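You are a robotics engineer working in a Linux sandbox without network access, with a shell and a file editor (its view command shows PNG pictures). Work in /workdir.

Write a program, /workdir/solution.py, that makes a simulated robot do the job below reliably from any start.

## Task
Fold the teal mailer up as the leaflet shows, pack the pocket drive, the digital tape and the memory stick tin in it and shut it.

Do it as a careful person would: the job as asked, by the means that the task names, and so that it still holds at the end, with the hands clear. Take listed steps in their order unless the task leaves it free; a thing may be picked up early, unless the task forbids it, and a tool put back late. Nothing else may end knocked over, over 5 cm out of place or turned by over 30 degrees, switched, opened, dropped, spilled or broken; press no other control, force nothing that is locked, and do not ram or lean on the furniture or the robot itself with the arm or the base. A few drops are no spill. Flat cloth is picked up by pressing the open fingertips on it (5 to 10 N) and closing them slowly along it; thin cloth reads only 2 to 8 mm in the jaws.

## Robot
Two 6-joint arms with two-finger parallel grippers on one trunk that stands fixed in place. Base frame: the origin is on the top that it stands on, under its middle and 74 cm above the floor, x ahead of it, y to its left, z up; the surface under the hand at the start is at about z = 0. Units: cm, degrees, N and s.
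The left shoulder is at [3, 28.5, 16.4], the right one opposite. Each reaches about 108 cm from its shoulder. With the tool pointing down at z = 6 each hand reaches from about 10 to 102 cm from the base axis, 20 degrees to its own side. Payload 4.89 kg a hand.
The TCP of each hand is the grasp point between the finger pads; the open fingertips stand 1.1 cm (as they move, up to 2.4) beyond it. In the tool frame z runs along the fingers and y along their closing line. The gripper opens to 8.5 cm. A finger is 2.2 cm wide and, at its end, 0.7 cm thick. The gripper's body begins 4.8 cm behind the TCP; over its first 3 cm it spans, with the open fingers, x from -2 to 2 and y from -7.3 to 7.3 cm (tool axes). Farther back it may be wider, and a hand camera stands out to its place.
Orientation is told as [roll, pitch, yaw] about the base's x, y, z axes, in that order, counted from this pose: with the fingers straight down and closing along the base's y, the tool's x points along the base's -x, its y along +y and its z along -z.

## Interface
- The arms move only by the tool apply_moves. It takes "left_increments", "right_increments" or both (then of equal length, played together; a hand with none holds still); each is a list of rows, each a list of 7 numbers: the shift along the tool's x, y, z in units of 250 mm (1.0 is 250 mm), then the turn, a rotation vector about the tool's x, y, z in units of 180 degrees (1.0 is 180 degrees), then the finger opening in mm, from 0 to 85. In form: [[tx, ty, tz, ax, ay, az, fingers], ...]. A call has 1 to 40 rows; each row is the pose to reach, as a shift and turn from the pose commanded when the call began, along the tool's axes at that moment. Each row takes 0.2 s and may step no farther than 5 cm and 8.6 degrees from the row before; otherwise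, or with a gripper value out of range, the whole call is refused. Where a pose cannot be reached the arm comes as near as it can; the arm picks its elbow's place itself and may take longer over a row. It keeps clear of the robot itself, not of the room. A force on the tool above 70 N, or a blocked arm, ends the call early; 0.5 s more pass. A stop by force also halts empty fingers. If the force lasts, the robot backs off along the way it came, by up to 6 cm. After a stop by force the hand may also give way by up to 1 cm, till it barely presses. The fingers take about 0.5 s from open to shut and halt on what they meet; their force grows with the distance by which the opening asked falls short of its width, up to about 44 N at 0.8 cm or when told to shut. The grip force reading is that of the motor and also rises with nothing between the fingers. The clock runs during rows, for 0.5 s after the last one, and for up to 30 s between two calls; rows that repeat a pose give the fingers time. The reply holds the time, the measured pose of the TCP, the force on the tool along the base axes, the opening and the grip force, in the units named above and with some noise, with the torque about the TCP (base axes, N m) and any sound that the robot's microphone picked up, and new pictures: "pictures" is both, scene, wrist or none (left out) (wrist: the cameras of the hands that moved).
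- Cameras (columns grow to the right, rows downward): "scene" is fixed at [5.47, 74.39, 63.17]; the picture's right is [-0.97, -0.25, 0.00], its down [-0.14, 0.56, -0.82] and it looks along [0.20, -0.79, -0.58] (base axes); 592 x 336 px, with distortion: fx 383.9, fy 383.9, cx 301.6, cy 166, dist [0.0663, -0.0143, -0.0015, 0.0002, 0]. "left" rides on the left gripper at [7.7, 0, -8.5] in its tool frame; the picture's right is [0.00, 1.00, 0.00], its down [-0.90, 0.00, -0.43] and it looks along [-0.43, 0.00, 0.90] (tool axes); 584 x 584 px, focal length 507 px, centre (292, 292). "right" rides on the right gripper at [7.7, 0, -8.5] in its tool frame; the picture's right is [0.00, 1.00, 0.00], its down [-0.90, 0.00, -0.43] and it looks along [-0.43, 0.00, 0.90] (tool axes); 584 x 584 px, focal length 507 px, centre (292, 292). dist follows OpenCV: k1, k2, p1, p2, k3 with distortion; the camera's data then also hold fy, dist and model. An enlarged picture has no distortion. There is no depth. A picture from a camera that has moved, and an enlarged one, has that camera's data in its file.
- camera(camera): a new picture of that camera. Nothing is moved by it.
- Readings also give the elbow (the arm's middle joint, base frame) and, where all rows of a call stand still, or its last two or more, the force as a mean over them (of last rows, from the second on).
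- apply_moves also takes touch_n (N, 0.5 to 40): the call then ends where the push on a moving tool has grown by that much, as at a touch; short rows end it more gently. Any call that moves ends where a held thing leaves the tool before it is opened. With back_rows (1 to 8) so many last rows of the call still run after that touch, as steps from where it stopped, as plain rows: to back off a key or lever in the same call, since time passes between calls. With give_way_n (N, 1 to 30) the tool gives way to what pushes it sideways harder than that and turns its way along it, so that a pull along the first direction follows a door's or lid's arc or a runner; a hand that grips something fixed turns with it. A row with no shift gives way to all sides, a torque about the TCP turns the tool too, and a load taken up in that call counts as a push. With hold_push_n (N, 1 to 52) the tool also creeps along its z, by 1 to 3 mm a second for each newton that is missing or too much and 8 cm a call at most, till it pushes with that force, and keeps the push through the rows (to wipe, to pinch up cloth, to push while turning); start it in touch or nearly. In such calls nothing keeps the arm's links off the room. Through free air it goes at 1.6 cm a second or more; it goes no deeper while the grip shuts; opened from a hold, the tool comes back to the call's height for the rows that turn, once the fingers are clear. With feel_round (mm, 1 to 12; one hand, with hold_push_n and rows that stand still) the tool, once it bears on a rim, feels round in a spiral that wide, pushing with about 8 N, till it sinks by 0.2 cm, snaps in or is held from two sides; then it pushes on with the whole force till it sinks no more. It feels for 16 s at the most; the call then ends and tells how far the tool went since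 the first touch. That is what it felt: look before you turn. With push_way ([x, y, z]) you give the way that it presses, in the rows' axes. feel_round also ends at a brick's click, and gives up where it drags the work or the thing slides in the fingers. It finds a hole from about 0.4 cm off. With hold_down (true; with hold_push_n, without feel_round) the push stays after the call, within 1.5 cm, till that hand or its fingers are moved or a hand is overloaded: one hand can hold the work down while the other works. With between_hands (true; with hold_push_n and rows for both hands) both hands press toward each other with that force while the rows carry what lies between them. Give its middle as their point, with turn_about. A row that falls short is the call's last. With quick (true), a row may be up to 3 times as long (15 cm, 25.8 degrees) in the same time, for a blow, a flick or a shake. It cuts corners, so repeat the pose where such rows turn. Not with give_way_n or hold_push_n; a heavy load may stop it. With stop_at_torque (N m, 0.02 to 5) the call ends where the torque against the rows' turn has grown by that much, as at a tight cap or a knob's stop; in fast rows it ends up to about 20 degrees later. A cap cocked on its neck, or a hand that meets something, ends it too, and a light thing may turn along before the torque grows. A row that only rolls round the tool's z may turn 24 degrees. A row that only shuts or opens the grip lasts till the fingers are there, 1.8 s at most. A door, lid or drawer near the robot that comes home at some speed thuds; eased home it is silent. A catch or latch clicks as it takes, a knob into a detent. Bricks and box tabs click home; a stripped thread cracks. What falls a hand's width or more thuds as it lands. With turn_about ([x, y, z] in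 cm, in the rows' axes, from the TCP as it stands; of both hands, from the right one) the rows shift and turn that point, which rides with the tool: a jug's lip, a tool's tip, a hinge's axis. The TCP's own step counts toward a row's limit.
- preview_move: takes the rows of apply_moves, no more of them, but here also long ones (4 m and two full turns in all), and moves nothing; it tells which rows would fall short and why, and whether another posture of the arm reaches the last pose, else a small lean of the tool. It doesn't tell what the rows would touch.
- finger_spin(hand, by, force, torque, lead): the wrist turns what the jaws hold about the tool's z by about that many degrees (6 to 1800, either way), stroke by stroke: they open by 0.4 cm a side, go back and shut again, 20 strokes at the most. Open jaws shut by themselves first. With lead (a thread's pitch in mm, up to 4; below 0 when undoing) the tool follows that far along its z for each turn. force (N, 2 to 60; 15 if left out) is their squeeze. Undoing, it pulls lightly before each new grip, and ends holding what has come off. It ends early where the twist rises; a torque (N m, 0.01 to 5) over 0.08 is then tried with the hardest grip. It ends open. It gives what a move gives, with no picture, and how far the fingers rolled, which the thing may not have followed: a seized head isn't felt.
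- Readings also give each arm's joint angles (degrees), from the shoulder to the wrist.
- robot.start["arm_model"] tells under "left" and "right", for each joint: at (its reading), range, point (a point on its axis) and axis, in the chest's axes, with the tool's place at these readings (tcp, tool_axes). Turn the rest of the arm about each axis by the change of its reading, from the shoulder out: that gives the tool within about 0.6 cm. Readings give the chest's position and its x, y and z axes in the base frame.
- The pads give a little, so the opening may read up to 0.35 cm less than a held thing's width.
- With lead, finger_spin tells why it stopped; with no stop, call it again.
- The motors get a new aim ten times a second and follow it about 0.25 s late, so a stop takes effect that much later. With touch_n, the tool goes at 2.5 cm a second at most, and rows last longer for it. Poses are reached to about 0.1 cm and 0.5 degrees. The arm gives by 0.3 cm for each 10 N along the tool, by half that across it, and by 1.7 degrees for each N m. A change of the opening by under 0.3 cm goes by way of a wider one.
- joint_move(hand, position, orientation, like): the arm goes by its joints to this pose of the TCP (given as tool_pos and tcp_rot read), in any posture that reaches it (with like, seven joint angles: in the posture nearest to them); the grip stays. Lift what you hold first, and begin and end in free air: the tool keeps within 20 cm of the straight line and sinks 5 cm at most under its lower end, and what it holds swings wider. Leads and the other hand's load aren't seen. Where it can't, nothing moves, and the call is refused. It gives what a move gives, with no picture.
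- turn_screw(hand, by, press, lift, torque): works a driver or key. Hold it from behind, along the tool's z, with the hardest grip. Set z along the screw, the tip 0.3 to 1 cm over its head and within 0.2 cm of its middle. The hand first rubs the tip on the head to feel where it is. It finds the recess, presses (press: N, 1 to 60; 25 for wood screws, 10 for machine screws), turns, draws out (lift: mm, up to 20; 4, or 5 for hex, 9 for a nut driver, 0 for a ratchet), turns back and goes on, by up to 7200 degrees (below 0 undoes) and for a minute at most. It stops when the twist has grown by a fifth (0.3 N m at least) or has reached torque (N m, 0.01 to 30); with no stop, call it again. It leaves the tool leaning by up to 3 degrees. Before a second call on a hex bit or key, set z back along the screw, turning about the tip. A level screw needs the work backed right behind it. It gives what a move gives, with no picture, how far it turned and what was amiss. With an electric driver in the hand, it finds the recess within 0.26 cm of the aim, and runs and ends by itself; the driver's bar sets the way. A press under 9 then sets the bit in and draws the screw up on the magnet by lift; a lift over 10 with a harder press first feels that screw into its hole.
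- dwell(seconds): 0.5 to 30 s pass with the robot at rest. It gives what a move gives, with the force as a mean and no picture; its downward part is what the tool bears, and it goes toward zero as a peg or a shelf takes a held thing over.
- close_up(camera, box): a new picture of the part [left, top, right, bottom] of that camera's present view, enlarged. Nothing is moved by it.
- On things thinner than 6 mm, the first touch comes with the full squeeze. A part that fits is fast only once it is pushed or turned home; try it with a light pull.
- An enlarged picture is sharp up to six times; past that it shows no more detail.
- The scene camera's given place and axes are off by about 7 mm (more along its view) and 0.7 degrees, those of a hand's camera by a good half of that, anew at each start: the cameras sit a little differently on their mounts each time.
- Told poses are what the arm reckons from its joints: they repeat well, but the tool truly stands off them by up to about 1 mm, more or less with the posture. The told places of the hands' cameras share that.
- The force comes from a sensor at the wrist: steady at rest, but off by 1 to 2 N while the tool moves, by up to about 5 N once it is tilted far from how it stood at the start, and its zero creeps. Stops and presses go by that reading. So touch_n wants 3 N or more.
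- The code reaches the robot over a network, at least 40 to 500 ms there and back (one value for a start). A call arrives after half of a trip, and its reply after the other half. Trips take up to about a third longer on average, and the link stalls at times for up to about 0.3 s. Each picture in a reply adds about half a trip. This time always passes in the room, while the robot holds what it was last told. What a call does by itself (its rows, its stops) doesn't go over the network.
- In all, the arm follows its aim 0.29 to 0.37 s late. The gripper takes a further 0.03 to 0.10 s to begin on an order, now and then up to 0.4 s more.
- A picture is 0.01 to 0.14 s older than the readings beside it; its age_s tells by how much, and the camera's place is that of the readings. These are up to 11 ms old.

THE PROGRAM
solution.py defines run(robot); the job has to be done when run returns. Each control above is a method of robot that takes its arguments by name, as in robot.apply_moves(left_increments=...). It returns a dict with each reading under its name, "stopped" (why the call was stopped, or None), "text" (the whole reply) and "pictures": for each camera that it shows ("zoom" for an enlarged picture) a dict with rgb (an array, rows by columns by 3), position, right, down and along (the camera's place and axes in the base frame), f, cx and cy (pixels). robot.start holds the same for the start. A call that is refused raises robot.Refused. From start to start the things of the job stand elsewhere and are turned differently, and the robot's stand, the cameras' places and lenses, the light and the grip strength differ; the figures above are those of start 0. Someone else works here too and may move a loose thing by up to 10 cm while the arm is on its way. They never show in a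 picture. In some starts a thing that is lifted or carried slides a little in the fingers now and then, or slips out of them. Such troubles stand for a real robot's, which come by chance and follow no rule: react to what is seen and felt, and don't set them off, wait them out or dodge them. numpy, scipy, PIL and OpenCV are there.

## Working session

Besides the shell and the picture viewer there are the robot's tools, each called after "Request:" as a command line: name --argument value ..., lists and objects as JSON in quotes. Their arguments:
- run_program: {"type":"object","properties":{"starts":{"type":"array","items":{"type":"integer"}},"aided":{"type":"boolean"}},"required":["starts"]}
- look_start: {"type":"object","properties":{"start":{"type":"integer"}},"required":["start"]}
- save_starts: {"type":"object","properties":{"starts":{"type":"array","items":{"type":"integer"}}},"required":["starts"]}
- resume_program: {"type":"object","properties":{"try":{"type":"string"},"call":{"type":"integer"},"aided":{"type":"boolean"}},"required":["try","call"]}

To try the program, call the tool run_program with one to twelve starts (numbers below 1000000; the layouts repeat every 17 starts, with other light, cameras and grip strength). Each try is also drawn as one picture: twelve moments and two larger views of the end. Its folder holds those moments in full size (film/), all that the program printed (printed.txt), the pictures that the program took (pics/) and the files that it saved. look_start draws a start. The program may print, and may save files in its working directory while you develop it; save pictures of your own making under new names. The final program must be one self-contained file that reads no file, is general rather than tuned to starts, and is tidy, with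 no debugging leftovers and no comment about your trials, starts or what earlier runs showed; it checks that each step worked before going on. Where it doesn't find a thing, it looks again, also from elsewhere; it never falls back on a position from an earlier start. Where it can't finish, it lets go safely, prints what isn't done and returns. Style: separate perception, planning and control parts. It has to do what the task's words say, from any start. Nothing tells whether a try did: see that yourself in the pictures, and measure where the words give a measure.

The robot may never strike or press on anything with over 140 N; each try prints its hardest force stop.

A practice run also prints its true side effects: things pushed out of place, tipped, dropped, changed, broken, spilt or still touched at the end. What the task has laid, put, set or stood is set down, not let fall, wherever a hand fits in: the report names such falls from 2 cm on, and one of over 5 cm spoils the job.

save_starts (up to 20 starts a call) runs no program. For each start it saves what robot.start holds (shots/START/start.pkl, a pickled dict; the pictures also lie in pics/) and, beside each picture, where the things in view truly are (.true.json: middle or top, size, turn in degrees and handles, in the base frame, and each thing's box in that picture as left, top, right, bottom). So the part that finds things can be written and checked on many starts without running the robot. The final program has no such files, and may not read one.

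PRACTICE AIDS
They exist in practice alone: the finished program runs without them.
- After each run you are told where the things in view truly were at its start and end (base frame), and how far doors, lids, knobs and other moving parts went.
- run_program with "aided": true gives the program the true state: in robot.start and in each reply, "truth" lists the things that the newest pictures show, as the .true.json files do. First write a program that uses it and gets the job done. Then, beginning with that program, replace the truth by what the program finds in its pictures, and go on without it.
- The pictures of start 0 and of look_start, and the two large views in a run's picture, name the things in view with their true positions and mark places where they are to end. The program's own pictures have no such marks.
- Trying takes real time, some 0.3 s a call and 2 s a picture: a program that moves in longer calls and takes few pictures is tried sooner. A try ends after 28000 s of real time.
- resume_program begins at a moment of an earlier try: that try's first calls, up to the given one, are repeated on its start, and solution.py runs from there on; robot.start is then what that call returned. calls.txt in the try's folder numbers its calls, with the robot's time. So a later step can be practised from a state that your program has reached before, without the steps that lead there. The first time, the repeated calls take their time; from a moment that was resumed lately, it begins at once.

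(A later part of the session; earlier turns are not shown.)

```bash
cd /workdir && cat src/50_steps.py
```

```text
# ======================================================================================
# Steps
# ======================================================================================

SETTING_TIME = 3.6           # seconds for which a crease is held, so that it takes a set
DRAG_YIELD = 0.55            # the share of the fingers' way by which a dragged blank follows
ITEM_LEAN = 28.0
CARRY_HEIGHT = 10.7
ENTRY_U, ENTRY_V = 21, -4    # items come in from the side, ahead of the overhanging tuck
STACK_V = 0.9                # the stack is set against the back wall, to leave room for the tuck


def chain_contact(links, folds, lean, inset):
    """Where a fingertip must be (distance out from the first crease, height) to hold a chain of
    panels at these folds from outside, `inset` from the chain's free edge."""
    slopes = np.cumsum(folds)
    edge = sum(link * heading(slope) for link, slope in zip(links, slopes)) + [0, CARD / 2]
    edge = edge + CARD / 2 * heading(slopes[-1] - 90)
    return edge - inset * heading(max(slopes[-1], 90 - lean))


class Pusher:
    """A shut hand that works with its narrow side in an upright plane across a crease."""

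    def __init__(self, hand, frame, out, crease, along=0.0, camera=1):
        self.hand, self.frame, self.out, self.camera = hand, frame, np.array(out, float), camera
        self.origin = self.out * crease + np.abs(self.out[::-1]) * along

    def pose(self, reach, z, lean=0.0, speed=22.0):
        return hand_pose(self.hand, self.frame, [*(self.origin + self.out * reach), z], self.camera * self.out,
                         self.out * lean, speed=speed, contact=(-self.camera * FINGER_HALF_WIDTH, 0, 0))

    def where(self, pose):
        corner = self.frame.from_base(pose.tip - self.camera * FINGER_HALF_WIDTH * pose.rot[:, 0])
        return (corner[:2] - self.origin) @ self.out, corner[2]


def touching(hand, frame, panel, spot, folds, camera, lean, speed=8.0):
    """The pose in which the shut fingertips just touch that spot of a panel's outer face."""
    point = on_panel(panel, *spot, folds)
    normal = frame.rot @ (on_panel(panel, *spot, folds, outside=CARD / 2 + 1) - point)
    pose = hand_pose(hand, frame, point, camera, lean)
    across = np.abs(normal @ pose.rot)
    return pose.but(normal * (FINGER_HALF_WIDTH * across[0] + PAD * across[1]), speed=speed)


def press_on(hands, hand, frame, spot, camera, lean=(0, 0), entry=(0, 0)):
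    """Sets a shut fingertip on the card and holds it down. Returns the hand's way out."""
    pose = hand_pose(hand, frame, (*spot, CARD + 0.35), camera, lean)
    way = [pose.but((*frame.direction(entry), 0), z=10), pose.but(z=9)]
    hands.travel({hand: way})
    hands.confirm(hand)
    hands.move({hand: [pose.but(z=2, speed=14), pose.but(speed=7)]})
    hands.press_down(hand, 30)
    hands.confirm(hand)
    return way[::-1]


def press_on_floor(hands, hand, frame):
    s = SIGN[hand]
    return press_on(hands, hand, frame, (6.5 * s, -0.7), (s, 0), entry=(9 * s, -1.5))


def handle(hand, frame, z=3.0, grip=0.0, v=-FLOOR_V, speed=22.0):
    """The pose of a hand that holds the front wall."""
    return hand_pose(hand, frame, (4 * SIGN[hand], v, z), (SIGN[hand], 0), grip=grip, speed=speed)


def take_handle(hands, hand, frame, z):
    hands.travel({hand: [handle(hand, frame, 9, 46, -6.7)]})
    hands.confirm(hand)
    hands.move({hand: [handle(hand, frame, 5, 46, -6.7, 12), handle(hand, frame, z, 46, speed=8)] + [handle(hand, frame, z)] * 4})
    hands.expect(0.08 < hands.width(hand) < 0.8, 'the front wall is not between the fingers')


def leave_handle(hand, frame, z):
    return [handle(hand, frame, z, 30)] * 2 + [handle(hand, frame, 11, 30)]


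def side_hold(hand, frame, z=1.4, grip=0.0, v=0.0, speed=22.0):
    """The pose of a hand that holds its own side's double wall."""
    return hand_pose(hand, frame, (SIGN[hand] * 9.48, v, z), (0, -1), (0, -15), grip, speed)


def hold_side(hands, hand, frame):
    """Takes the hand's own double wall lightly between the fingers. Returns the way out."""
    over = side_hold(hand, frame, 9.5, 28, -4.7)
    way = [over.but(frame.rot @ (6 * SIGN[hand], -1, 1)), over]
    hands.travel({hand: way})
    hands.confirm(hand)
    hands.move({hand: [side_hold(hand, frame, 4, 28, -3.2, 10)] + [side_hold(hand, frame, 4, 7, -3.2)] * 3})
    hands.expect(0.8 < hands.width(hand) < 1.6, 'the side wall is not between the fingers')
    return [side_hold(hand, frame, 4, 28, -3.2)] * 2 + way[::-1]


def slide_by_handle(hands, hand, frame, route):
    take_handle(hands, hand, frame, 1.2)
    path = [hands.aim[hand]]
    for place in route:
        pose = handle(hand, place, 1.2, speed=7)
        path.append(pose.but(yaw=wrap(pose.yaw, path[-1].yaw), speed=7))
    hands.move({hand: path})
    hands.move({hand: [path[-1].but(grip=30)] * 2 + [path[-1].but(z=11, grip=30)]})


def drag_blank(hands, frame, goal):
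    """Drags the flat blank toward `goal` with two fingertips. They slip on it, so they go farther than it is to."""
    v = np.clip(frame.from_base((36, frame.xy[1], 0))[1], -3, 16)
    starts, ends = {}, {}
    for hand, s in SIGN.items():
        spot = frame.to_base((0, v, CARD)) - (0, 7.5 * s, 0)
        way = goal.to_base(frame.from_base(spot)) - spot
        slip = way * (1 / DRAG_YIELD - 1 + 0.5 / (np.linalg.norm(way) + 0.1)) / 2
        starts[hand] = Pose(spot - slip, 90 * s, (0, -8 * s))
        ends[hand] = starts[hand].but(way + 2 * slip)
    seconds = max(np.linalg.norm(ends[hand].tip - starts[hand].tip) for hand in HANDS) / 2.4
    hands.travel({hand: [pose.but(z=3), pose.but(z=CARD + 0.35, speed=7)] for hand, pose in starts.items()})
    hands.move({hand: [pose] * 5 + [pose.but((ends[hand].tip - pose.tip) * (1, 1, 0) * part)
                                    for part in np.linspace(0, 1, int(seconds / ROW_SECONDS) + 2)]
                for hand, pose in hands.aim.items()}, hold_push_n=10)
    hands.move({hand: [pose.but(z=8, speed=12)] for hand, pose in hands.aim.items()})


def lift_edge(hands, pusher, edge, panel, top, preload=0.4):
    """Catches a flat panel's free edge with the side of a fingertip and swings it up to `top`.
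    If the edge gets away, it stays a little raised, and a second stroke takes it from beneath."""
    hand, parts = pusher.hand, np.linspace(0, 1, round(top / 9) + 1)
    swing = [panel * (heading(top * part) - (1, 0)) for part in parts]
    hands.move({hand: [pusher.pose(edge + 0.8, 2), pusher.pose(edge + 0.8, 0.25, speed=8)]})
    hands.feel(hand, (0, 0, -0.7), 0.25, 3)
    unloaded, ground = hands.force(hand), pusher.where(hands.at(hand))[1]
    if hands.feel(hand, (*pusher.frame.direction(-1.8 * pusher.out), 0), 0.45, 4):
        edge = pusher.where(hands.at(hand))[0]
        hands.move({hand: [pusher.pose(edge - preload * k / 2, ground) for k in (1, 2)]
                    + [pusher.pose(edge - preload + out - 0.5 * part, ground + up) for part, (out, up) in zip(parts, swing)]})
        if hands.loaded(hand, unloaded):
            return
    hands.move({hand: [pusher.pose(edge + 1, hands.aim[hand].tip[2]), pusher.pose(edge + 1, 0.3, speed=8)]
                + [pusher.pose(edge - 0.2 + out, max(ground + 0.2, up - 0.9), speed=5) for out, up in swing]})


def raise_front_wall(hands, mailer, hand, u, holder_camera):
    """Card springs back, so each wall is bent far past square and held there for a while."""
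    pusher = Pusher(hand, mailer.frame, (0, -1), FLOOR_V, u)

    def at(fold, inset, lean, speed):
        return pusher.pose(*chain_contact([WALL], [fold], 20, inset), lean, speed)

    way_out = press_on(hands, OTHER[hand], mailer.frame, (u, 9), (holder_camera, 0.3), (0, 10))
    hands.travel({hand: [pusher.pose(WALL + 0.8, 10), pusher.pose(WALL + 0.8, 5)]})
    lift_edge(hands, pusher, WALL, WALL, 70)
    hands.move({hand: [pusher.pose(WALL + 1, 7, 10), pusher.pose(WALL + 0.3, 1.2, 20, 10)]
                + [at(fold, 2.4, 20, 7) for fold in (32, 45, 60, 75, 90)]
                + [at(112, 2, 15, 7), at(135, 1.5, 10, 7), at(160, 1.4, 0, 0.7)]})
    hands.wait(SETTING_TIME)
    hands.move({hand: [at(fold, 1.5, 10, 10) for fold in (135, 110, 85)] + [pusher.pose(2, 11)]})
    hands.move({OTHER[hand]: way_out})


def press_on_strip(hands, hand, frame):
    s = SIGN[hand]
    return press_on(hands, hand, frame, (18.5 * s, 2), (s, 0), (15 * s, 0))


def lift_lid(hands, mailer, hand):
    """The other hand lifts the tuck's edge, so that this one gets under it from the side and
    swings it up, with the lid and the back wall."""
    frame, s, other, reach = mailer.frame, SIGN[hand], OTHER[hand], WALL + LID + TUCK
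    pusher = Pusher(other, frame, (0, 1), FLOOR_V, 2.5 * s, camera=-1)

    def beside(u, z, speed=22):
        return hand_pose(hand, frame, (s * u, 29, z), (s, 0), (35 * s, 0), speed=speed, contact=(FINGER_HALF_WIDTH, 0, 0))

    def under(back, lid=11, speed=8):
        point = on_panel('tuck', 8.25 * s, 29.2, {'back': back, 'lid': lid, 'tuck': 35})
        depth = np.interp(back, (6, 15, 40), (3, 3.5, 3.3))
        return hand_pose(hand, frame, point, (s, 0), (35 * s, 0), speed=speed, contact=(-FINGER_HALF_WIDTH, 0, -depth))

    def behind(back, lid=11, speed=8):
        return touching(hand, frame, 'tuck', (6.3 * s, 26.4), {'back': back, 'lid': lid, 'tuck': 34}, (s, 0), (35 * s, 0), speed)

    take_handle(hands, hand, frame, 1.2)
    hands.confirm(hand)
    hands.move({hand: [handle(hand, frame, 0.95)]})
    hands.travel({other: [pusher.pose(reach + 0.8, 6)]})
    lift_edge(hands, pusher, reach, TUCK, 61, 0.65)
    hands.move({other: [pusher.pose(reach + 0.3, 7), pusher.pose(reach - 2, 12)]})
    way_out = press_on_strip(hands, other, frame)
    hands.move({hand: leave_handle(hand, frame, 1.2) + [beside(12, 10), beside(12, 2), beside(12, 0.2, 8)]})
    hands.move({hand: [beside(11.5, 0.15, 3), beside(8.8, 0.15, 3)]})
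    hands.move({hand: [under(6, 6, 6)] + [under(back) for back in (15, 28, 40)] + [behind(back) for back in (58, 72, 86, 100, 112)]})
    hands.wait(SETTING_TIME / 2)
    hands.move({hand: [behind(*angles, 14) for angles in ((100, 7), (85, 4), (70, 2), (55, 0), (42, 0))]
                + [behind(42, 0).but(frame.rot @ (6 * s, 0, 8))]})
    hands.move({other: way_out})


def raise_back_wall(hands, mailer, hand):
    """The fingertip slides down behind the lid to the back wall, and bends that over."""
    frame = mailer.frame

    def behind(panel, v, back, lid=0, speed=8, lean=15):
        point = on_panel(panel, 3 * SIGN[hand], v, {'back': back, 'lid': lid})
        return hand_pose(hand, frame, point, (0, 1), (0, lean), speed=speed, contact=(-FINGER_HALF_WIDTH, 0, 0))

    way_out = press_on_strip(hands, OTHER[hand], frame)
    hands.travel({hand: [behind('lid', 28, 38, speed=22)]})
    hands.move({hand: [behind('lid', 23.5, 45), behind('lid', 23.5, 62), behind('lid', 23.5, 78, 4), behind('lid', 21, 88, 6),
                       behind('lid', 15, 98, 5), behind('back', 11.6, 110)]})
    hands.move({hand: [behind('back', 11.6, 122), behind('back', 11.7, 135, lean=10), behind('back', 11.8, 160, 0, 0.7, 5)]})
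    hands.wait(SETTING_TIME)
    hands.move({hand: [behind('back', 11.6, back, speed=10) for back in (135, 115, 95, 75)] + [behind('lid', 20, 75, speed=20)]})
    hands.move({OTHER[hand]: way_out})


def ear_paths(hand, frame, wall):
    """The way in, which bends an ear well past square, and the way out. At the back wall the
    hand leans outward and forward, to pass the lid's wing."""
    s, w, name = SIGN[hand], 1 if wall == 'back' else -1, f'{hand} {wall} ear'

    def stance(fold):
        if wall == 'front':
            return (0, -1), (s * np.interp(fold, (0, 70), (-10, 20)), np.interp(fold, (0, 70), (0, 6)))
        part = np.interp(fold, (0, 70), (0, 1))
        return heading(-30 - 15 * part) * (s, 1), (s * (43 - 7 * part), np.interp(fold, (-40, 0, 70), (-10, 0, -15)))

    def free(u, v, z, fold, speed=22):
        return hand_pose(hand, frame, (s * u, w * v, z), *stance(fold), speed=speed)

    def at(fold, speed=8):
        spot = (s * (EAR_U + 4.4), w * (FLOOR_V + 2.2))
        return touching(hand, frame, name, spot, {wall: 90, name: fold}, *stance(fold), speed)

    approach = [free(19.5, 4, 7, 0), free(18, 11.7, 4, -40)] if wall == 'back' else [free(13.4, 11.7, 10, 0)]
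    sweep = [at(fold) for fold in (0, 20, 40, 60, 80, 100, 120, 135, 148)]
    leave = [at(fold, 12) for fold in (120, 100, 80, 65)] + [free(15.5, 3, 3.5, 35), free(17, 3, 9, 20)]
    return approach + [free(13.4, 11.6, 2.6, -40, 15)] + sweep, leave


def squaring_path(hand, frame, wall):
    """Bending the ears leaves their wall leaning outward, and then they stand in the way of the
    side walls. This pushes it upright: the front wall directly, the back wall by the lid's wing."""
    s = SIGN[hand]
    if wall == 'front':
        push = touching(hand, frame, wall, (7.5 * s, -FLOOR_V - 5), {wall: 91}, (0, -1), (10 * s, -10), 4)
        way = [(4, -3.5, 5), (0, -2.5, 0)]
    else:
        push = touching(hand, frame, hand + ' wing', (13.3 * s, 19.5), {wall: 90, 'lid': 5, hand + ' wing': 5},
                        heading(-30) * (s, 1), (43 * s, 15), 4)
        way = [(6, -2, -3), (6, 4.5, 0), (0, 4.5, 0)]
    way = [push.but(frame.rot @ shift) for shift in way]
    return way + [push] * 3 + way[::-1]


def fold_ears(hands, mailer, hand, last):
    way_out = press_on_floor(hands, OTHER[hand], mailer.frame)
    for wall, go in (('back', hands.travel), ('front', hands.move)):
        bend, leave = ear_paths(hand, mailer.frame, wall)
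        go({hand: bend})
        hands.wait(SETTING_TIME)
        hands.move({hand: leave + (squaring_path(hand, mailer.frame, wall) if last else [])})
    hands.move({OTHER[hand]: way_out})


def roll_paths(hand, frame, bend):
    """The inner finger swings up the strip, which is bent by `bend` already, and bends it over;
    the outer one comes down behind it."""
    s = SIGN[hand]

    def jaws(folds, spot, lean=0, grip=None, spare=0.0, speed=6):
        slopes = np.cumsum(folds)
        out, z = sum(link * heading(slope) for link, slope in zip((WALL, WALL_TOP, spot, 0.8), (*slopes, slopes[-1] - 90)))
        if grip is None:
            grip, speed = 10 * (CARD / 2 + spare - out - 0.55), 3
        return hand_pose(hand, frame, (s * (FLOOR_U + out), -0.8, z + CARD / 2), (0, -1), (s * lean, 0), grip, speed,
                         contact=(0, s * (grip / 20 + 0.55), finger_length(grip) - TIP - 0.55))

    swing = [jaws((0, 0, 20), 9.5, 25, 0, speed=20), jaws((0, 0, 25), 6.5, 25, 0, speed=10), jaws((0, 0, 42), 5, 25, 0)]
    swing += [jaws((outer, 8, bend - 8), 4.6, lean, grip) for outer, lean, grip in (
        (2, 25, 0), (20, 20, 0), (40, 14, 0), (50, 11, 10), (60, 8, 20), (70, 5, 30), (80, 2, 40), (88, 0, 48), (94, 0, 55))]
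    roll = [jaws(folds, 4.35, spare=spare) for folds, spare in (
        ((92, 15, 75), 1.3), ((91, 20, 90), 0.7), ((90, 20, 105), 0.1), ((90, 25, 120), 0), ((90, 42, 122), 0), ((90, 58, 120), 0))
        if sum(folds) > 94 + bend]
    return swing, roll


def roll_side(hands, mailer, hand, hold):
    """Stands the outer wall up, rolls the inner one over the ears and presses its tabs home."""
    frame, reach = mailer.frame, WALL + WALL_TOP + INNER_WALL
    pusher = Pusher(hand, frame, (SIGN[hand], 0), FLOOR_U, -0.8)
    bend = sum(mailer.folds.get(f'{hand} {panel}', 0) for panel in ('top', 'inner'))
    over = side_hold(hand, frame, 9.5, 28, -2.5, 12)
    beside = side_hold(hand, frame, 11, 28, -5).but(frame.rot @ (6 * SIGN[hand], 0, 0))
    way_out = hold(hands, OTHER[hand], frame)
    if bend < 150:
        hands.travel({hand: [pusher.pose(reach + 0.8, 6)]})
        if bend < 60:
            lift_edge(hands, pusher, reach, INNER_WALL, 70)
        swing, roll = roll_paths(hand, frame, np.clip(bend, 64, 110))
        hands.move({hand: [pusher.pose(reach + 0.6, 7, 15)] + swing})
        hands.knead(hand, roll + [side_hold(hand, frame, 2.4, 14, speed=4)])
    else:
        hands.travel({hand: [beside, over]})
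    for _ in range(3):
        for opening in (7, 14):
            hands.knead(hand, [side_hold(hand, frame, 1.3, hands.aim[hand].grip, speed=4)])
            hands.expect(hands.grip(hand, opening) > 0.8, 'the side wall is not between the fingers')
            hands.knead(hand, [side_hold(hand, frame, -0.1, opening, speed=1)])
            hands.press_down(hand, 36 if hands.clicks else 44, 10)
        if hands.clicks:
            break
    hands.move({hand: [side_hold(hand, frame, 1.6, 14, speed=4), over, beside]})
    hands.move({OTHER[hand]: way_out})
    hands.expect(hands.clicks, 'the tabs did not click home')


def item_hold(hand, frame, name, z, shut=False, speed=22.0):
    """The pose of a hand across an item in `frame`. It leans toward -v, to fit in under the tuck."""
    width = 10 * ITEMS[name][1]
    return hand_pose(hand, frame, (0, 0.1, z), (0, -1), (0, -ITEM_LEAN), 0 if shut else width + 14, speed,
                     contact=(0, 0, finger_length(width) - TIP))


def holds_item(hands, hand, name):
    return hands.aim[hand].grip == 0 and abs(hands.width(hand) - ITEMS[name][1]) < 0.4


def carry(hands, hand, name, stops, speed):
    """Takes a held item through `stops`, each a frame and a height."""
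    hands.move({hand: [item_hold(hand, frame, name, z, True, speed) for frame, z in stops + stops[-1:]]})
    hands.expect(holds_item(hands, hand, name), 'it slipped out of the fingers')


def grip_item(hands, hand, item, name):
    """Feels for what the item lies on, and grips it just above that."""
    up = item.rot[:, 2]
    hands.move({hand: [item_hold(hand, item, name, 3.5, speed=12)]})
    hands.expect(not hands.feel(hand, -2.4 * up, 1.5, 8), 'the fingers came down on something')
    hands.feel(hand, -1.6 * up, 0.5, 4)
    low = hands.aim[hand].but(0.45 * up, speed=3)
    hands.move({hand: [low] + [low.but(grip=0)] * 3})
    hands.expect(holds_item(hands, hand, name), 'it is not between the fingers')


def set_item_down(hands, hand, place, name, level):
    """Lowers a held item till it bears on something, lets go and rises."""
    carry(hands, hand, name, [(place, CARRY_HEIGHT - 1.5), (place, min(level + 4.5, CARRY_HEIGHT - 2))], 8)
    if not hands.feel(hand, (level + 1.8 - hands.aim[hand].tip[2]) * UP, 1.5, 6):
        hands.feel(hand, -2.4 * UP, 0.6, 4)
    clear = item_hold(hand, place, name, CARRY_HEIGHT - 1.5, speed=10)
    hands.move({hand: [hands.aim[hand].but(grip=clear.grip)] * 2 + [clear]})


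def put_back(hands, hand, name, route, level):
    nearest = np.argmin([np.linalg.norm(place.xy - hands.at(hand).tip[:2]) for place in route])
    carry(hands, hand, name, [(place, CARRY_HEIGHT) for place in route[nearest::-1]], 18)
    set_item_down(hands, hand, route[0], name, level)


def way_out_of_box(hand, frame, name):
    return [item_hold(hand, frame.shifted(part * SIGN[hand] * ENTRY_U, part * ENTRY_V), name, CARRY_HEIGHT) for part in (0, 0.8)]


def stack_item(hands, mailer, hand, name, _):
    set_item_down(hands, hand, mailer.frame.shifted(0, STACK_V), name, stack_level(name))
    hands.move({hand: way_out_of_box(hand, mailer.frame, name)})


def withdraw(hands, frame):
    """Lets go of the card, and takes each hand up and away from the lid; the one that holds the box down goes last."""
    for hand in (hands.working, OTHER[hands.working]):
        pose, is_open = hands.at(hand), hands.width(hand) > 0.1
        u, v, z = frame.from_base(pose.tip)
        loose = pose.but(grip=is_open * max(pose.grip, 28))
        free = pose.but(z=max(z + 1, 6), grip=is_open * max(pose.grip, 60), speed=8)
        raised = free.but(z=max(z + 2, CARRY_HEIGHT), speed=10)
        if z < 25:
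            hands.knead(hand, [loose, free, free, raised, raised.but(frame.rot @ (3 * np.sign(u), 3 * np.sign(v - FLOOR_V), 1))])


def fold_wing(hands, mailer, hand):
    frame, s, name = mailer.frame, SIGN[hand], hand + ' wing'

    def at(fold, speed=8):
        folds = {'back': 89, 'lid': -np.interp(fold, (90, 150), (0, 8)), name: fold}
        lean = (s * np.interp(fold, (0, 90, 160), (35, 30, 10)), -np.interp(fold, (0, 90, 160), (-20, 10, 32)))
        return touching(hand, frame, name, (s * (WING_U + 5.0), FLOOR_V + WALL + 5.3), folds,
                        heading(np.interp(fold, (0, 160), (20, -70))) * (s, 1), lean, speed)

    way_out = hold_side(hands, OTHER[hand], frame)
    hands.travel({hand: [at(-30).but(frame.rot @ (s * 6, 0, 0))]})
    hands.move({hand: [at(fold) for fold in (-30, 0, 20, 40, 60, 80, 100, 120, 140, 150, 158)]})
    hands.wait(SETTING_TIME)
    hands.move({hand: [at(fold, 10) for fold in (140, 120, 100, 80, 60)] + [at(60).but(frame.rot @ (s * 6, -4, 0))]})
    hands.move({OTHER[hand]: way_out})


def crease_tuck(hands, mailer, hand):
    """Bends the tuck by its edge, and only briefly: its spring against the front wall is to keep the lid shut."""
    folds = mailer.folds

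    def edge(part, above=0.0, speed=4):
        tuck = folds['tuck'] + part * (108 - folds['tuck'])
        point = on_panel('tuck', 0, FLOOR_V + WALL + LID + TUCK, {**folds, 'lid': folds['lid'] + 3 * part, 'tuck': tuck})
        return hand_pose(hand, mailer.frame, point + (0, np.interp(tuck, (60, 95), (0, 0.3)), above), (0, -1), (0, -12), speed=speed)

    way_out = hold_side(hands, OTHER[hand], mailer.frame)
    hands.travel({hand: [edge(0, 4, 22), edge(0, 0.3, 8)]})
    hands.move({hand: [edge(part) for part in np.linspace(0.13, 1, 7)]})
    hands.move({hand: [edge(part, 0.5, 8) for part in (0.75, 0.5, 0.25)] + [edge(0.25, 4, 10)]})
    hands.move({OTHER[hand]: way_out})


def lid_jaws(hand, frame, lid, tuck, on_lid, on_tuck):
    """Open jaws astride the tuck's crease, their tips that far from it on the lid and on the tuck."""
    folds, crease = {'back': 87, 'lid': lid, 'tuck': tuck}, FLOOR_V + WALL + LID
    rear, front = on_panel('lid', 0, crease - on_lid, folds), on_panel('tuck', 0, crease + on_tuck, folds)
    grip = 10 * np.linalg.norm(rear - front)
    return hand_pose(hand, frame, (rear + front) / 2, (SIGN[hand], 0), (0, -bearing((rear - front)[1:])), grip, 6,
                     contact=(0, 0, finger_length(grip) - TIP))


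def shut_lid(hands, mailer, hand):
    """Holds the tuck bent until it is well behind the front wall; the other hand backs the box."""
    frame, s, other = mailer.frame, SIGN[hand], OTHER[hand]
    ajar = mailer.folds['back'] + mailer.folds['lid'] - 87
    backing = touching(other, frame, 'back', (0, FLOOR_V + 1.5), {'back': 85}, (-0.7 * s, 0.7), (-22 * s, 38))
    way_in = [backing.but(frame.rot @ (-13 * s, 3, 3)), backing.but(frame.rot @ (0, 2, 0))]

    def jaws(lid, *shape):
        return lid_jaws(hand, frame, lid + ajar * max(1 - lid / 56, 0), *shape)

    def on_top(lid, lean, grip, speed=4):
        point = on_panel('lid', 0, FLOOR_V + WALL + LID - 4, {'back': 87, 'lid': lid})
        return hand_pose(hand, frame, point, (s, 0), (0, lean), grip, speed,
                         contact=(0, -s * grip / 20, finger_length(grip) - TIP))

    hands.travel({other: way_in[:1]})
    hands.confirm(other)
    hands.move({other: [way_in[1], backing.but(speed=4)]})
    if ajar < 56:
        hands.travel({hand: [jaws(-8, 40, 1, 6).but(z=28), jaws(-10, 45, 1, 6).but((0, 0, 1.5))]})
        hands.move({hand: [jaws(-5, 54, 1, 5.2), jaws(-3, 65, 1.3, 5), jaws(0, 75, 1.5, 4.8)]})
        hands.knead(hand, [jaws(2, 90, 2, 4.5), jaws(5, 108, 2.5, 4.5), jaws(20, 108, 3, 4.5), jaws(40, 108, 3.5, 4.5),
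                           jaws(56, 108, 4, 4.2), jaws(67, 108, 4, 3.7), jaws(76, 100, 4, 3), on_top(77, -18, 55), on_top(78, -5, 62)])
    else:
        hands.travel({hand: [on_top(56, -5, 62, 15)]})
    hands.move({hand: [on_top(85, 8, 66), on_top(90, 12, 66), on_top(94, 12, 66, 1)]})
    hands.wait(SETTING_TIME)
    hands.move({hand: [on_top(88, 12, 66, 2), on_top(60, 12, 66, 10)], other: way_in[::-1]})
```

```bash
cd /workdir && cat src/60_job.py dev/exp_job.py dev/hooks.py
```

```text
# ======================================================================================
# The job
# ======================================================================================

Stage = collections.namedtuple('Stage', 'name step variants folds on_the_way', defaults=[()])
EITHER_HAND = [('left',), ('right',)]
ATTEMPTS, TASK_ATTEMPTS = 4, 7
GOOD_FIT = 0.58

TRAY_STAGES = [
    Stage('front wall', raise_front_wall, list(itertools.product(HANDS, (-6, -3, 3, 6), (-1, 1))),
          {'front': 87, 'left front ear': -25, 'right front ear': -25}),
    Stage('lid up', lift_lid, EITHER_HAND, {'back': 50, 'lid': 0, 'tuck': 31}, [{'back': 113, 'lid': 12}]),
    Stage('back wall', raise_back_wall, EITHER_HAND, {'back': 86, 'left back ear': -17, 'right back ear': -17},
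          [{'back': 132}, {'back': 150}]),
    *[Stage(hand + ' ears', fold_ears, [(hand, hand == HANDS[-1])], {hand + ' front ear': 82, hand + ' back ear': 82})
      for hand in HANDS],
    *[Stage(hand + ' side wall', roll_side, [(hand, hold)], {hand + ' outer': 90, hand + ' top': 90, hand + ' inner': 90})
      for hand, hold in (('right', press_on_floor), ('left', hold_side))],
]
LID_STAGES = [
    *[Stage(hand + ' wing', fold_wing, [(hand,)], {hand + ' wing': 94}) for hand in HANDS],
    Stage('tuck flap', crease_tuck, EITHER_HAND, {'tuck': 54}),
    Stage('lid', shut_lid, EITHER_HAND, {'lid': 96, 'tuck': 86}),
]


def packing(name, item):
    """The stage in which either hand fetches an item, either way round; without one it is in the box already."""
    ways_round = [item, item.shifted(turned=180)] if item else [None]
    return Stage(name, stack_item, list(itertools.product(HANDS, [name], ways_round)), {})


class Scout:
    """Takes the hands' cameras to where they see, and keeps what is known of the scene."""

    def __init__(self, hands):
        self.hands = hands
        self.mounts = {hand: np.zeros(6) for hand in HANDS}
        self.mailer = None           # with the folds of the stages that are done
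        self.expected = {}           # the folds of the stage under way
        self.seen = None             # the mailer as the latest views show it
        self.table = None
        self.items, self.views = {}, []

    def view(self, hand):
        poses = {each: self.hands.at(each) for each in HANDS}
        arms = [arm_balls(each, pose.tip[None], pose.rot[None], [min(85, 10 * self.hands.width(each))])[0][0]
                for each, pose in poses.items()]
        return View(self.hands.picture(hand), hand, self.mounts[hand], np.vstack([TRUNK, *arms]))

    def views_from(self, poses):
        self.hands.travel({hand: [pose] * 2 for hand, pose in poses.items()})
        self.hands.aim_where_they_are()
        return [self.view(hand) for hand in poses]

    def sweep(self):
        """Views of the whole table, with the hands mirrored."""
        return [view for x, y, z, yaw, lean in ((28, 17, 48, 0, 15), (24, 15, 40, 90, 0), (34, 13, 30, 155, 0))
                for view in self.views_from({hand: Pose((x, -s * y, z), s * yaw, (lean, 0), 85) for hand, s in SIGN.items()})]

    def survey(self):
        for _ in range(ATTEMPTS):
            views = self.sweep()
            mailer = search_mailer(views[:4], {})
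            mailer = mailer and refine(mailer, views, calibrate=True)
            if mailer and agreement(mailer, views) > 0.8:
                break
        else:
            raise Failure('the flat mailer was not found')
        self.mailer = mailer
        self.items = {name: find_item(views[:2], name, TRAY_FLOOR, (35, 0), 42) for name in ITEMS}
        self.table = Table(views, mailer, [item for item in self.items.values() if item])

    def look(self):
        """Finds the mailer anew, wherever it has got to, and however far the expected folds have come."""
        for _ in range(ATTEMPTS):
            before = self.mailer.frame
            self.views = self.views_from({hand: watching(hand, before.xy) for hand in HANDS})
            self.seen = track_mailer(self.views, self.mailer, self.expected)
            found = agreement(self.seen, self.views) > GOOD_FIT
            now = self.seen if found else track_mailer(self.sweep()[:4], self.mailer, self.expected)
            self.mailer = self.mailer.moved(now.frame)
            if found and np.linalg.norm(now.frame.xy - before.xy) < 8:
                return
        raise Failure('the mailer was lost from sight')

    def check_folds(self):
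        """Makes sure that the expected folds have been made, and from then on counts them as done."""
        self.look()
        for name, fold in self.expected.items():
            if fold > 45:
                now = flap_fold(self.seen, self.views, name) if name.endswith(('ear', 'wing')) else self.seen.folds[name]
                self.hands.expect(-12 < now - fold < 25, f'the crease "{name}" stands at {now:.0f} degrees, not {fold}')
        self.mailer, self.expected = Mailer(self.mailer.frame, {**self.mailer.folds, **self.expected}), {}

    def locate(self, name):
        """Looks for an item in the box, and then all over the table."""
        item = find_item(self.views, name, stack_level(name), self.mailer.frame.xy, 7)
        self.items[name] = item or find_item(self.sweep()[:4], name, TRAY_FLOOR, (35, 0), 42)
        self.hands.expect(self.items[name], 'it is nowhere to be seen')
        if not item:
            self.look()
        return self.items[name]

    def confirm(self, hand):
        """Makes sure, with the other hand's camera, that the mailer is still where `hand` is making for."""
        if self.hands.aim[OTHER[hand]].tip[2] < 25:
            return
        view = self.view(OTHER[hand])
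        now = refine(self.seen, [view])
        near = np.linalg.norm(now.frame.xy - self.seen.frame.xy) < 0.7 and abs(now.frame.yaw - self.seen.frame.yaw) < 2.5
        self.hands.expect(near and agreement(now, [view]) > GOOD_FIT, 'the mailer has moved')


class Job:
    """Takes the stages in order, and checks each one before going on."""

    def __init__(self, robot):
        self.hands = Hands(robot)
        self.scout = Scout(self.hands)
        self.hands.confirm = self.scout.confirm

    def make_room(self, stage, later=()):
        """Slides the mailer to where the stage can be done, and returns how it is to be done there."""
        scout = self.scout
        for needed in (ENOUGH_ROOM, *[LEAST_ROOM] * ATTEMPTS):
            rooms = room_in_place(scout.table, scout.mailer, stage)
            if rooms.max() > needed:
                return stage.variants[rooms.argmax()]
            hand, route = plan_move(scout.table, scout.mailer, stage, later)
            if hand:
                slide_by_handle(self.hands, hand, scout.mailer.frame, route)
                scout.mailer = scout.mailer.moved(route[-1])
                scout.look()
            else:
                self.drag(route, stage)
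        raise Failure('the mailer could not be brought to a free spot')

    def drag(self, route, stage):
        scout = self.scout
        for _ in range(7):
            drag_blank(self.hands, scout.mailer.frame, next_stop(scout.mailer.frame, route))
            scout.look()
            if room_in_place(scout.table, scout.mailer, stage).max() > ENOUGH_ROOM:
                return

    def fold(self, stage, later):
        variant = self.make_room(stage, later)
        self.scout.expected = stage.folds
        stage.step(self.hands, self.scout.seen, *variant)
        self.scout.check_folds()
        self.hands.clicks = 0

    def hover_over(self, hand, name, item):
        """Brings a hand close over an item, and returns the item's frame as it is seen from there."""
        for go in (self.hands.travel, *[self.hands.move] * ATTEMPTS):
            go({hand: [item_hold(hand, item, name, 6.5)] * 2})
            before, item = item, measure_item(self.scout.view(hand), name, item)
            self.hands.expect(item, 'it is not where it was seen')
            if np.linalg.norm(item.origin - before.origin) < 1.2:
                return item
        raise Failure('it does not stay in one place')

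    def reach_for(self, name, item):
        """Takes a hand to an item. Returns that hand, the item's frame and its route to the middle of the box."""
        scout = self.scout
        if lies_in_box(scout.mailer.frame, item):
            stage, frame = packing(name, None), scout.mailer.frame
            hand, item = HANDS[room_in_place(scout.table, scout.mailer, stage).argmax()], item.same_way_round(frame)
            self.hands.travel({hand: way_out_of_box(hand, frame, name)[::-1]})
            return hand, item, [Frame(*item.xy, item.yaw), frame]
        later = [packing(each, scout.items[each]) for each in list(ITEMS)[list(ITEMS).index(name) + 1:] if scout.items[each]]
        hand, _, item = self.make_room(packing(name, item), later + LID_STAGES)
        item = self.hover_over(hand, name, item)
        return hand, item, carry_route(scout.mailer.frame, item, hand)

    def fetch(self, name, item):
        hands = self.hands
        hand, item, route = self.reach_for(name, item)
        try:
            grip_item(hands, hand, item, name)
            carry(hands, hand, name, [(route[0], CARRY_HEIGHT)], 8)
            hands.confirm(hand)
            carry(hands, hand, name, [(place, CARRY_HEIGHT) for place in route], 18)
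            hands.confirm(hand)
            stack_item(hands, self.scout.mailer, hand, name, item)
        finally:
            if holds_item(hands, hand, name):
                put_back(hands, hand, name, route, item.z)

    def pack(self, name):
        scout = self.scout
        for _ in range(ATTEMPTS):
            item = scout.items[name] or scout.locate(name)
            if lies_in_box(scout.mailer.frame, item) and not needs_reseating(scout.mailer.frame, item, name):
                return
            scout.items[name] = None
            self.fetch(name, item)
            scout.look()
        raise Failure('it does not stay in the box')

    def begin(self):
        self.scout.survey()
        self.scout.look()

    def tasks(self):
        stages = TRAY_STAGES + LID_STAGES
        folding = [('fold the ' + stage.name, self.fold, stage, stages[number + 1:]) for number, stage in enumerate(stages)]
        packing = [('pack the ' + name, self.pack, name) for name in ITEMS]
        return [('find the mailer', self.begin)] + folding[:len(TRAY_STAGES)] + packing + folding[len(TRAY_STAGES):]

    def succeeds(self, words, action, *arguments):
        """Tries a task a few times. After a mishap the hands let go, and the next try begins with a new look."""
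        for attempt in range(TASK_ATTEMPTS):
            try:
                if attempt and self.scout.table:
                    self.scout.look()
                action(*arguments)
                return True
            except Failure as trouble:
                print(f'Trying to {words}: {trouble}.')
                with contextlib.suppress(Failure):
                    withdraw(self.hands, self.scout.mailer.frame if self.scout.mailer else BASE)
        return False

    def run(self):
        tasks = self.tasks()
        while tasks and self.succeeds(*tasks[0]):
            tasks.pop(0)
        print('Not done: ' + ', '.join(task[0] for task in tasks) + '.' if tasks else 'The mailer is packed and shut.')


def run(robot):
    Job(robot).run()
PEEK = 'scene'
STATE = None      # path of a state file to resume from
STOP = 99
ATTEMPTS = 3; TASK_ATTEMPTS = 4
import traceback as _tb, time as _time
def _short(k): return {'front':'F','back':'B','lid':'L','tuck':'T'}.get(k) or ''.join(w[0] for w in k.split())
def _wrap(cls, name, after):
    f = getattr(cls, name) if not isinstance(cls, dict) else cls[name]
    def call(*a, **k):
        t = _time.process_time(); r = f(*a, **k); after(r, _time.process_time() - t, *a); return r
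    if isinstance(cls, dict): cls[name] = call
    else: setattr(cls, name, call)
def _looked(r, t, s, *a):
    m = s.seen; txt = ''
    if 'teal mailer' in TRUTH:
        F = true_frame(); txt = 'err (%.2f %.2f) %.1f' % (*F.from_base((*m.frame.xy, 0))[:2], wrap(m.frame.yaw - F.yaw))
    log('   LOOK (%.1f %.1f %.0f)' % (*m.frame.xy, wrap(m.frame.yaw)), txt, 'ag %.2f' % agreement(m, s.views), ' '.join('%s=%.0f' % (_short(k), v) for k, v in m.folds.items()), '%.1fs' % t)
def _planned(r, t, tb, m, st, *a):
    log('   PLAN', st.name, r[0], '(%.1f %.1f %.0f)' % (*r[1][-1].xy, wrap(r[1][-1].yaw)), '%.1fs' % t)
def _found(r, t, views, name, *a):
    txt = r and '(%.1f %.1f %.1f) %.0f t%.0f' % (*r.origin, r.yaw, np.linalg.norm(r.lean))
    if r and name in TRUTH: txt += ' err (%.2f %.2f)' % tuple(-r.from_base(TRUTH[name]['centre'])[:2])
    log('   ITEM', name, txt, '%.1fs' % t)
_wrap(Job, 'make_room', lambda r, t, j, st, *a: log('   ROOM', [v for v in r if isinstance(v,(str,int))], '%.1f' % room_in_place(j.scout.table, j.scout.mailer, st).max())); _wrap(Scout, 'look', _looked); _wrap(globals(), 'plan_move', _planned); _wrap(globals(), 'find_item', _found); _wrap(globals(), 'measure_item', _found)
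_print = print
def print(*a, **k):
    if 'file' in k: _print(*a, **k)
    else: _print(*a); log('   PRINT', *a)
def run(robot):
    robot = Spy(robot, PEEK if robot.start.get('truth') else None); LAST[0] = robot.start
    job = Job(robot); S = job.scout; first = 0
    if STATE:
        d = _pickle.load(open(STATE, 'rb')); first = d['k']; S.mounts = d['mounts']; S.mailer = Mailer(Frame(*d['frame']), d['folds'])
        S.items = {n: f and Frame(*f) for n, f in d['items'].items()}; S.table = Table.__new__(Table); S.table.__dict__.update(d['table'])
        MOUNTS[0] = S.mounts; S.look()
    MOUNTS[0] = S.mounts
    tasks = job.tasks()
    def staged(k, words, action):
        def call(*a):
            TAG[0] = words; log('==', k, words, 'call', robot.n, 't', job.hands.reply['t'])
            if S.table and k not in done:
                done.add(k); FRAME[0] = S.mailer.frame
                _pickle.dump({'k': k, 'mounts': S.mounts, 'frame': (*S.mailer.frame.xy, S.mailer.frame.yaw), 'folds': S.mailer.folds,
                              'items': {n: f and (*f.xy, f.yaw) for n, f in S.items.items()}, 'table': {a: b.astype('f4') for a, b in S.table.__dict__.items()}}, open(f'state{k:02d}.pkl', 'wb'))
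            return action(*a)
        return call
    done = set()
    job.tasks = lambda: [(w, staged(k, w, f), *a) for k, (w, f, *a) in enumerate(tasks)][first:STOP]
    try: job.run()
    except Exception: log(_tb.format_exc()); _print('EXCEPTION', _tb.format_exc().splitlines()[-1])
# ---------------- dev hooks ----------------
import json as _json, sys as _sys, pickle as _pickle
np.set_printoptions(suppress=True, linewidth=200)
LOG = open('log.txt', 'w')
def log(*a):
    print(*a, file=LOG); LOG.flush()
SH = {'front wall':'F','back wall':'B','lid':'L','tuck flap':'T','left front ear':'lfe','right front ear':'rfe','left back ear':'lbe','right back ear':'rbe','left outer wall':'lo','left wall top':'lt','left inner wall':'li','right outer wall':'ro','right wall top':'rt','right inner wall':'ri','left lid wing':'lw','right lid wing':'rw'}
TRUTH = {}
SHOWN = {}
def note_truth(r):
    for t in r.get('truth') or []: TRUTH[t['name']] = t
    s = []
    names = [t['name'] for t in r.get('truth') or []]
    if 'teal mailer' in names:
        m = TRUTH['teal mailer']; v = (tuple(m['centre']), m['yaw'], m['tilt'])
        if SHOWN.get('M') != v: s.append(f"M{m['centre']} y{m['yaw']:.0f} t{m['tilt']}"); SHOWN['M'] = v
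    for k, v in SH.items():
        if 'teal mailer ' + k in names:
            a = TRUTH['teal mailer ' + k]['now']
            if abs(a - SHOWN.get(v, 0)) >= 1.5: s.append(f"{v}={a:.0f}"); SHOWN[v] = a
    for k in ('pocket drive', 'digital tape', 'memory stick tin'):
        if k in names:
            m = TRUTH[k]; v = (tuple(m['centre']), m['yaw'], m['tilt'])
            if SHOWN.get(k) != v: s.append(f"{k.split()[-1]}{m['centre']} y{m['yaw']:.0f} t{m['tilt']}"); SHOWN[k] = v
    return ' '.join(s)
def true_frame():
    m = TRUTH['teal mailer']
    return Frame(m['centre'][0], m['centre'][1], m['yaw'])
class Spy:
    """Wraps the robot: logs each call; with PEEK adds a scene picture (for the truth)."""
    def __init__(s, robot, peek):
        s._r = robot; s.start = robot.start; s.Refused = robot.Refused; s.peek = peek; s.n = 0
        log('start', note_truth(robot.start))
    def __getattr__(s, name):
        f = getattr(s._r, name)
        def call(**kw):
            if name == 'apply_moves' and s.peek and 'pictures' not in kw: kw['pictures'] = s.peek
            r = f(**kw); s.n += 1
            fr = _sys._getframe(1); where = []
            while fr and len(where) < 2:
                if fr.f_code.co_name not in ('move', '_play', 'call', '<dictcomp>', '<listcomp>', 'go'): where.append(fr.f_code.co_name)
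                fr = fr.f_back
            tru = note_truth(r)
            txt = f"{s.n} {'<'.join(where)} {r.get('t')}"
            if name in ('apply_moves', 'dwell'):
                F = true_frame() if 'teal mailer' in TRUTH else FRAME[0]
                for h in HANDS:
                    if h + '_increments' in kw or np.linalg.norm(r[h + '_contact_force']) > 2:
                        p = Pose.from_reading(r[h + '_tool_pos'], r[h + '_tcp_rot'], 0)
                        txt += f" {h[0].upper() if h + '_increments' in kw else h[0]}"
                        if h + '_increments' in kw: txt += "(%.1f %.1f %.2f) g%.2f " % (*F.from_base(p.tip), r[h + '_grip_width'])
                        txt += "f(%.0f %.0f %.0f)" % tuple(np.array(r[h + '_contact_force']) @ F.rot + 0.0)
                extra = [l for l in r['text'].split('\n') if not l.startswith(('t:', 'left_', 'right_', 'chest', 'left joints', 'right joints', 'pictures', 'truth')) and 'mean' not in l]
                txt += ' ' + ' '.join(e[:110] for e in extra)
            log(txt.replace('-0 ', '0 ').replace('-0)', '0)'), '|', tru)
            if name == 'camera' and kw['camera'] != 'scene':
                _pickle.dump({'pic': r['pictures'][kw['camera']], 'hand': kw['camera'], 'truth': dict(TRUTH), 'tag': TAG[0], 'mount': MOUNTS[0][kw['camera']].copy(), 'reply': {k: v for k, v in LAST[0].items() if k not in ('pictures', 'truth')}}, open(f'view{s.n:03d}.pkl', 'wb'))
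            if name in ('apply_moves', 'dwell'): LAST[0] = r
            return r
        return call
TAG = ['']; MOUNTS = [{h: np.zeros(6) for h in HANDS}]; FRAME = [BASE]; LAST = [{}]
def zoom(robot, P, half=50):
    pic = SCENE[0] = SCENE[0] or robot.camera(camera='scene')['pictures']['scene']
    d = np.array(P) - np.array(pic['position']); z = d @ np.array(pic['along'])
    x = pic['cx'] + pic['f'] * (d @ np.array(pic['right'])) / z; y = pic['cy'] + pic['f'] * (d @ np.array(pic['down'])) / z
    return robot.close_up(camera='scene', box=[max(0, int(x - half * 1.4)), max(0, int(y - half)), min(592, int(x + half * 1.4)), min(336, int(y + half))])
SCENE = [None]

def begin(robot, peek='scene'):
    robot = Spy(robot, peek); H = Hands(robot); LAST[0] = robot.start
    SCENE[0] = robot.camera(camera='scene')['pictures']['scene']
    for h in HANDS:
        if robot.start[h + '_grip_force'] > 10 or H.width(h) < 0.15: H.aim[h].grip = 0
        if np.linalg.norm(H.force(h)) > 2.5: H.reply = dict(H.reply, stopped=None); H._note_aim(h, H.aim[h], True)
    return robot, H, true_frame()
```

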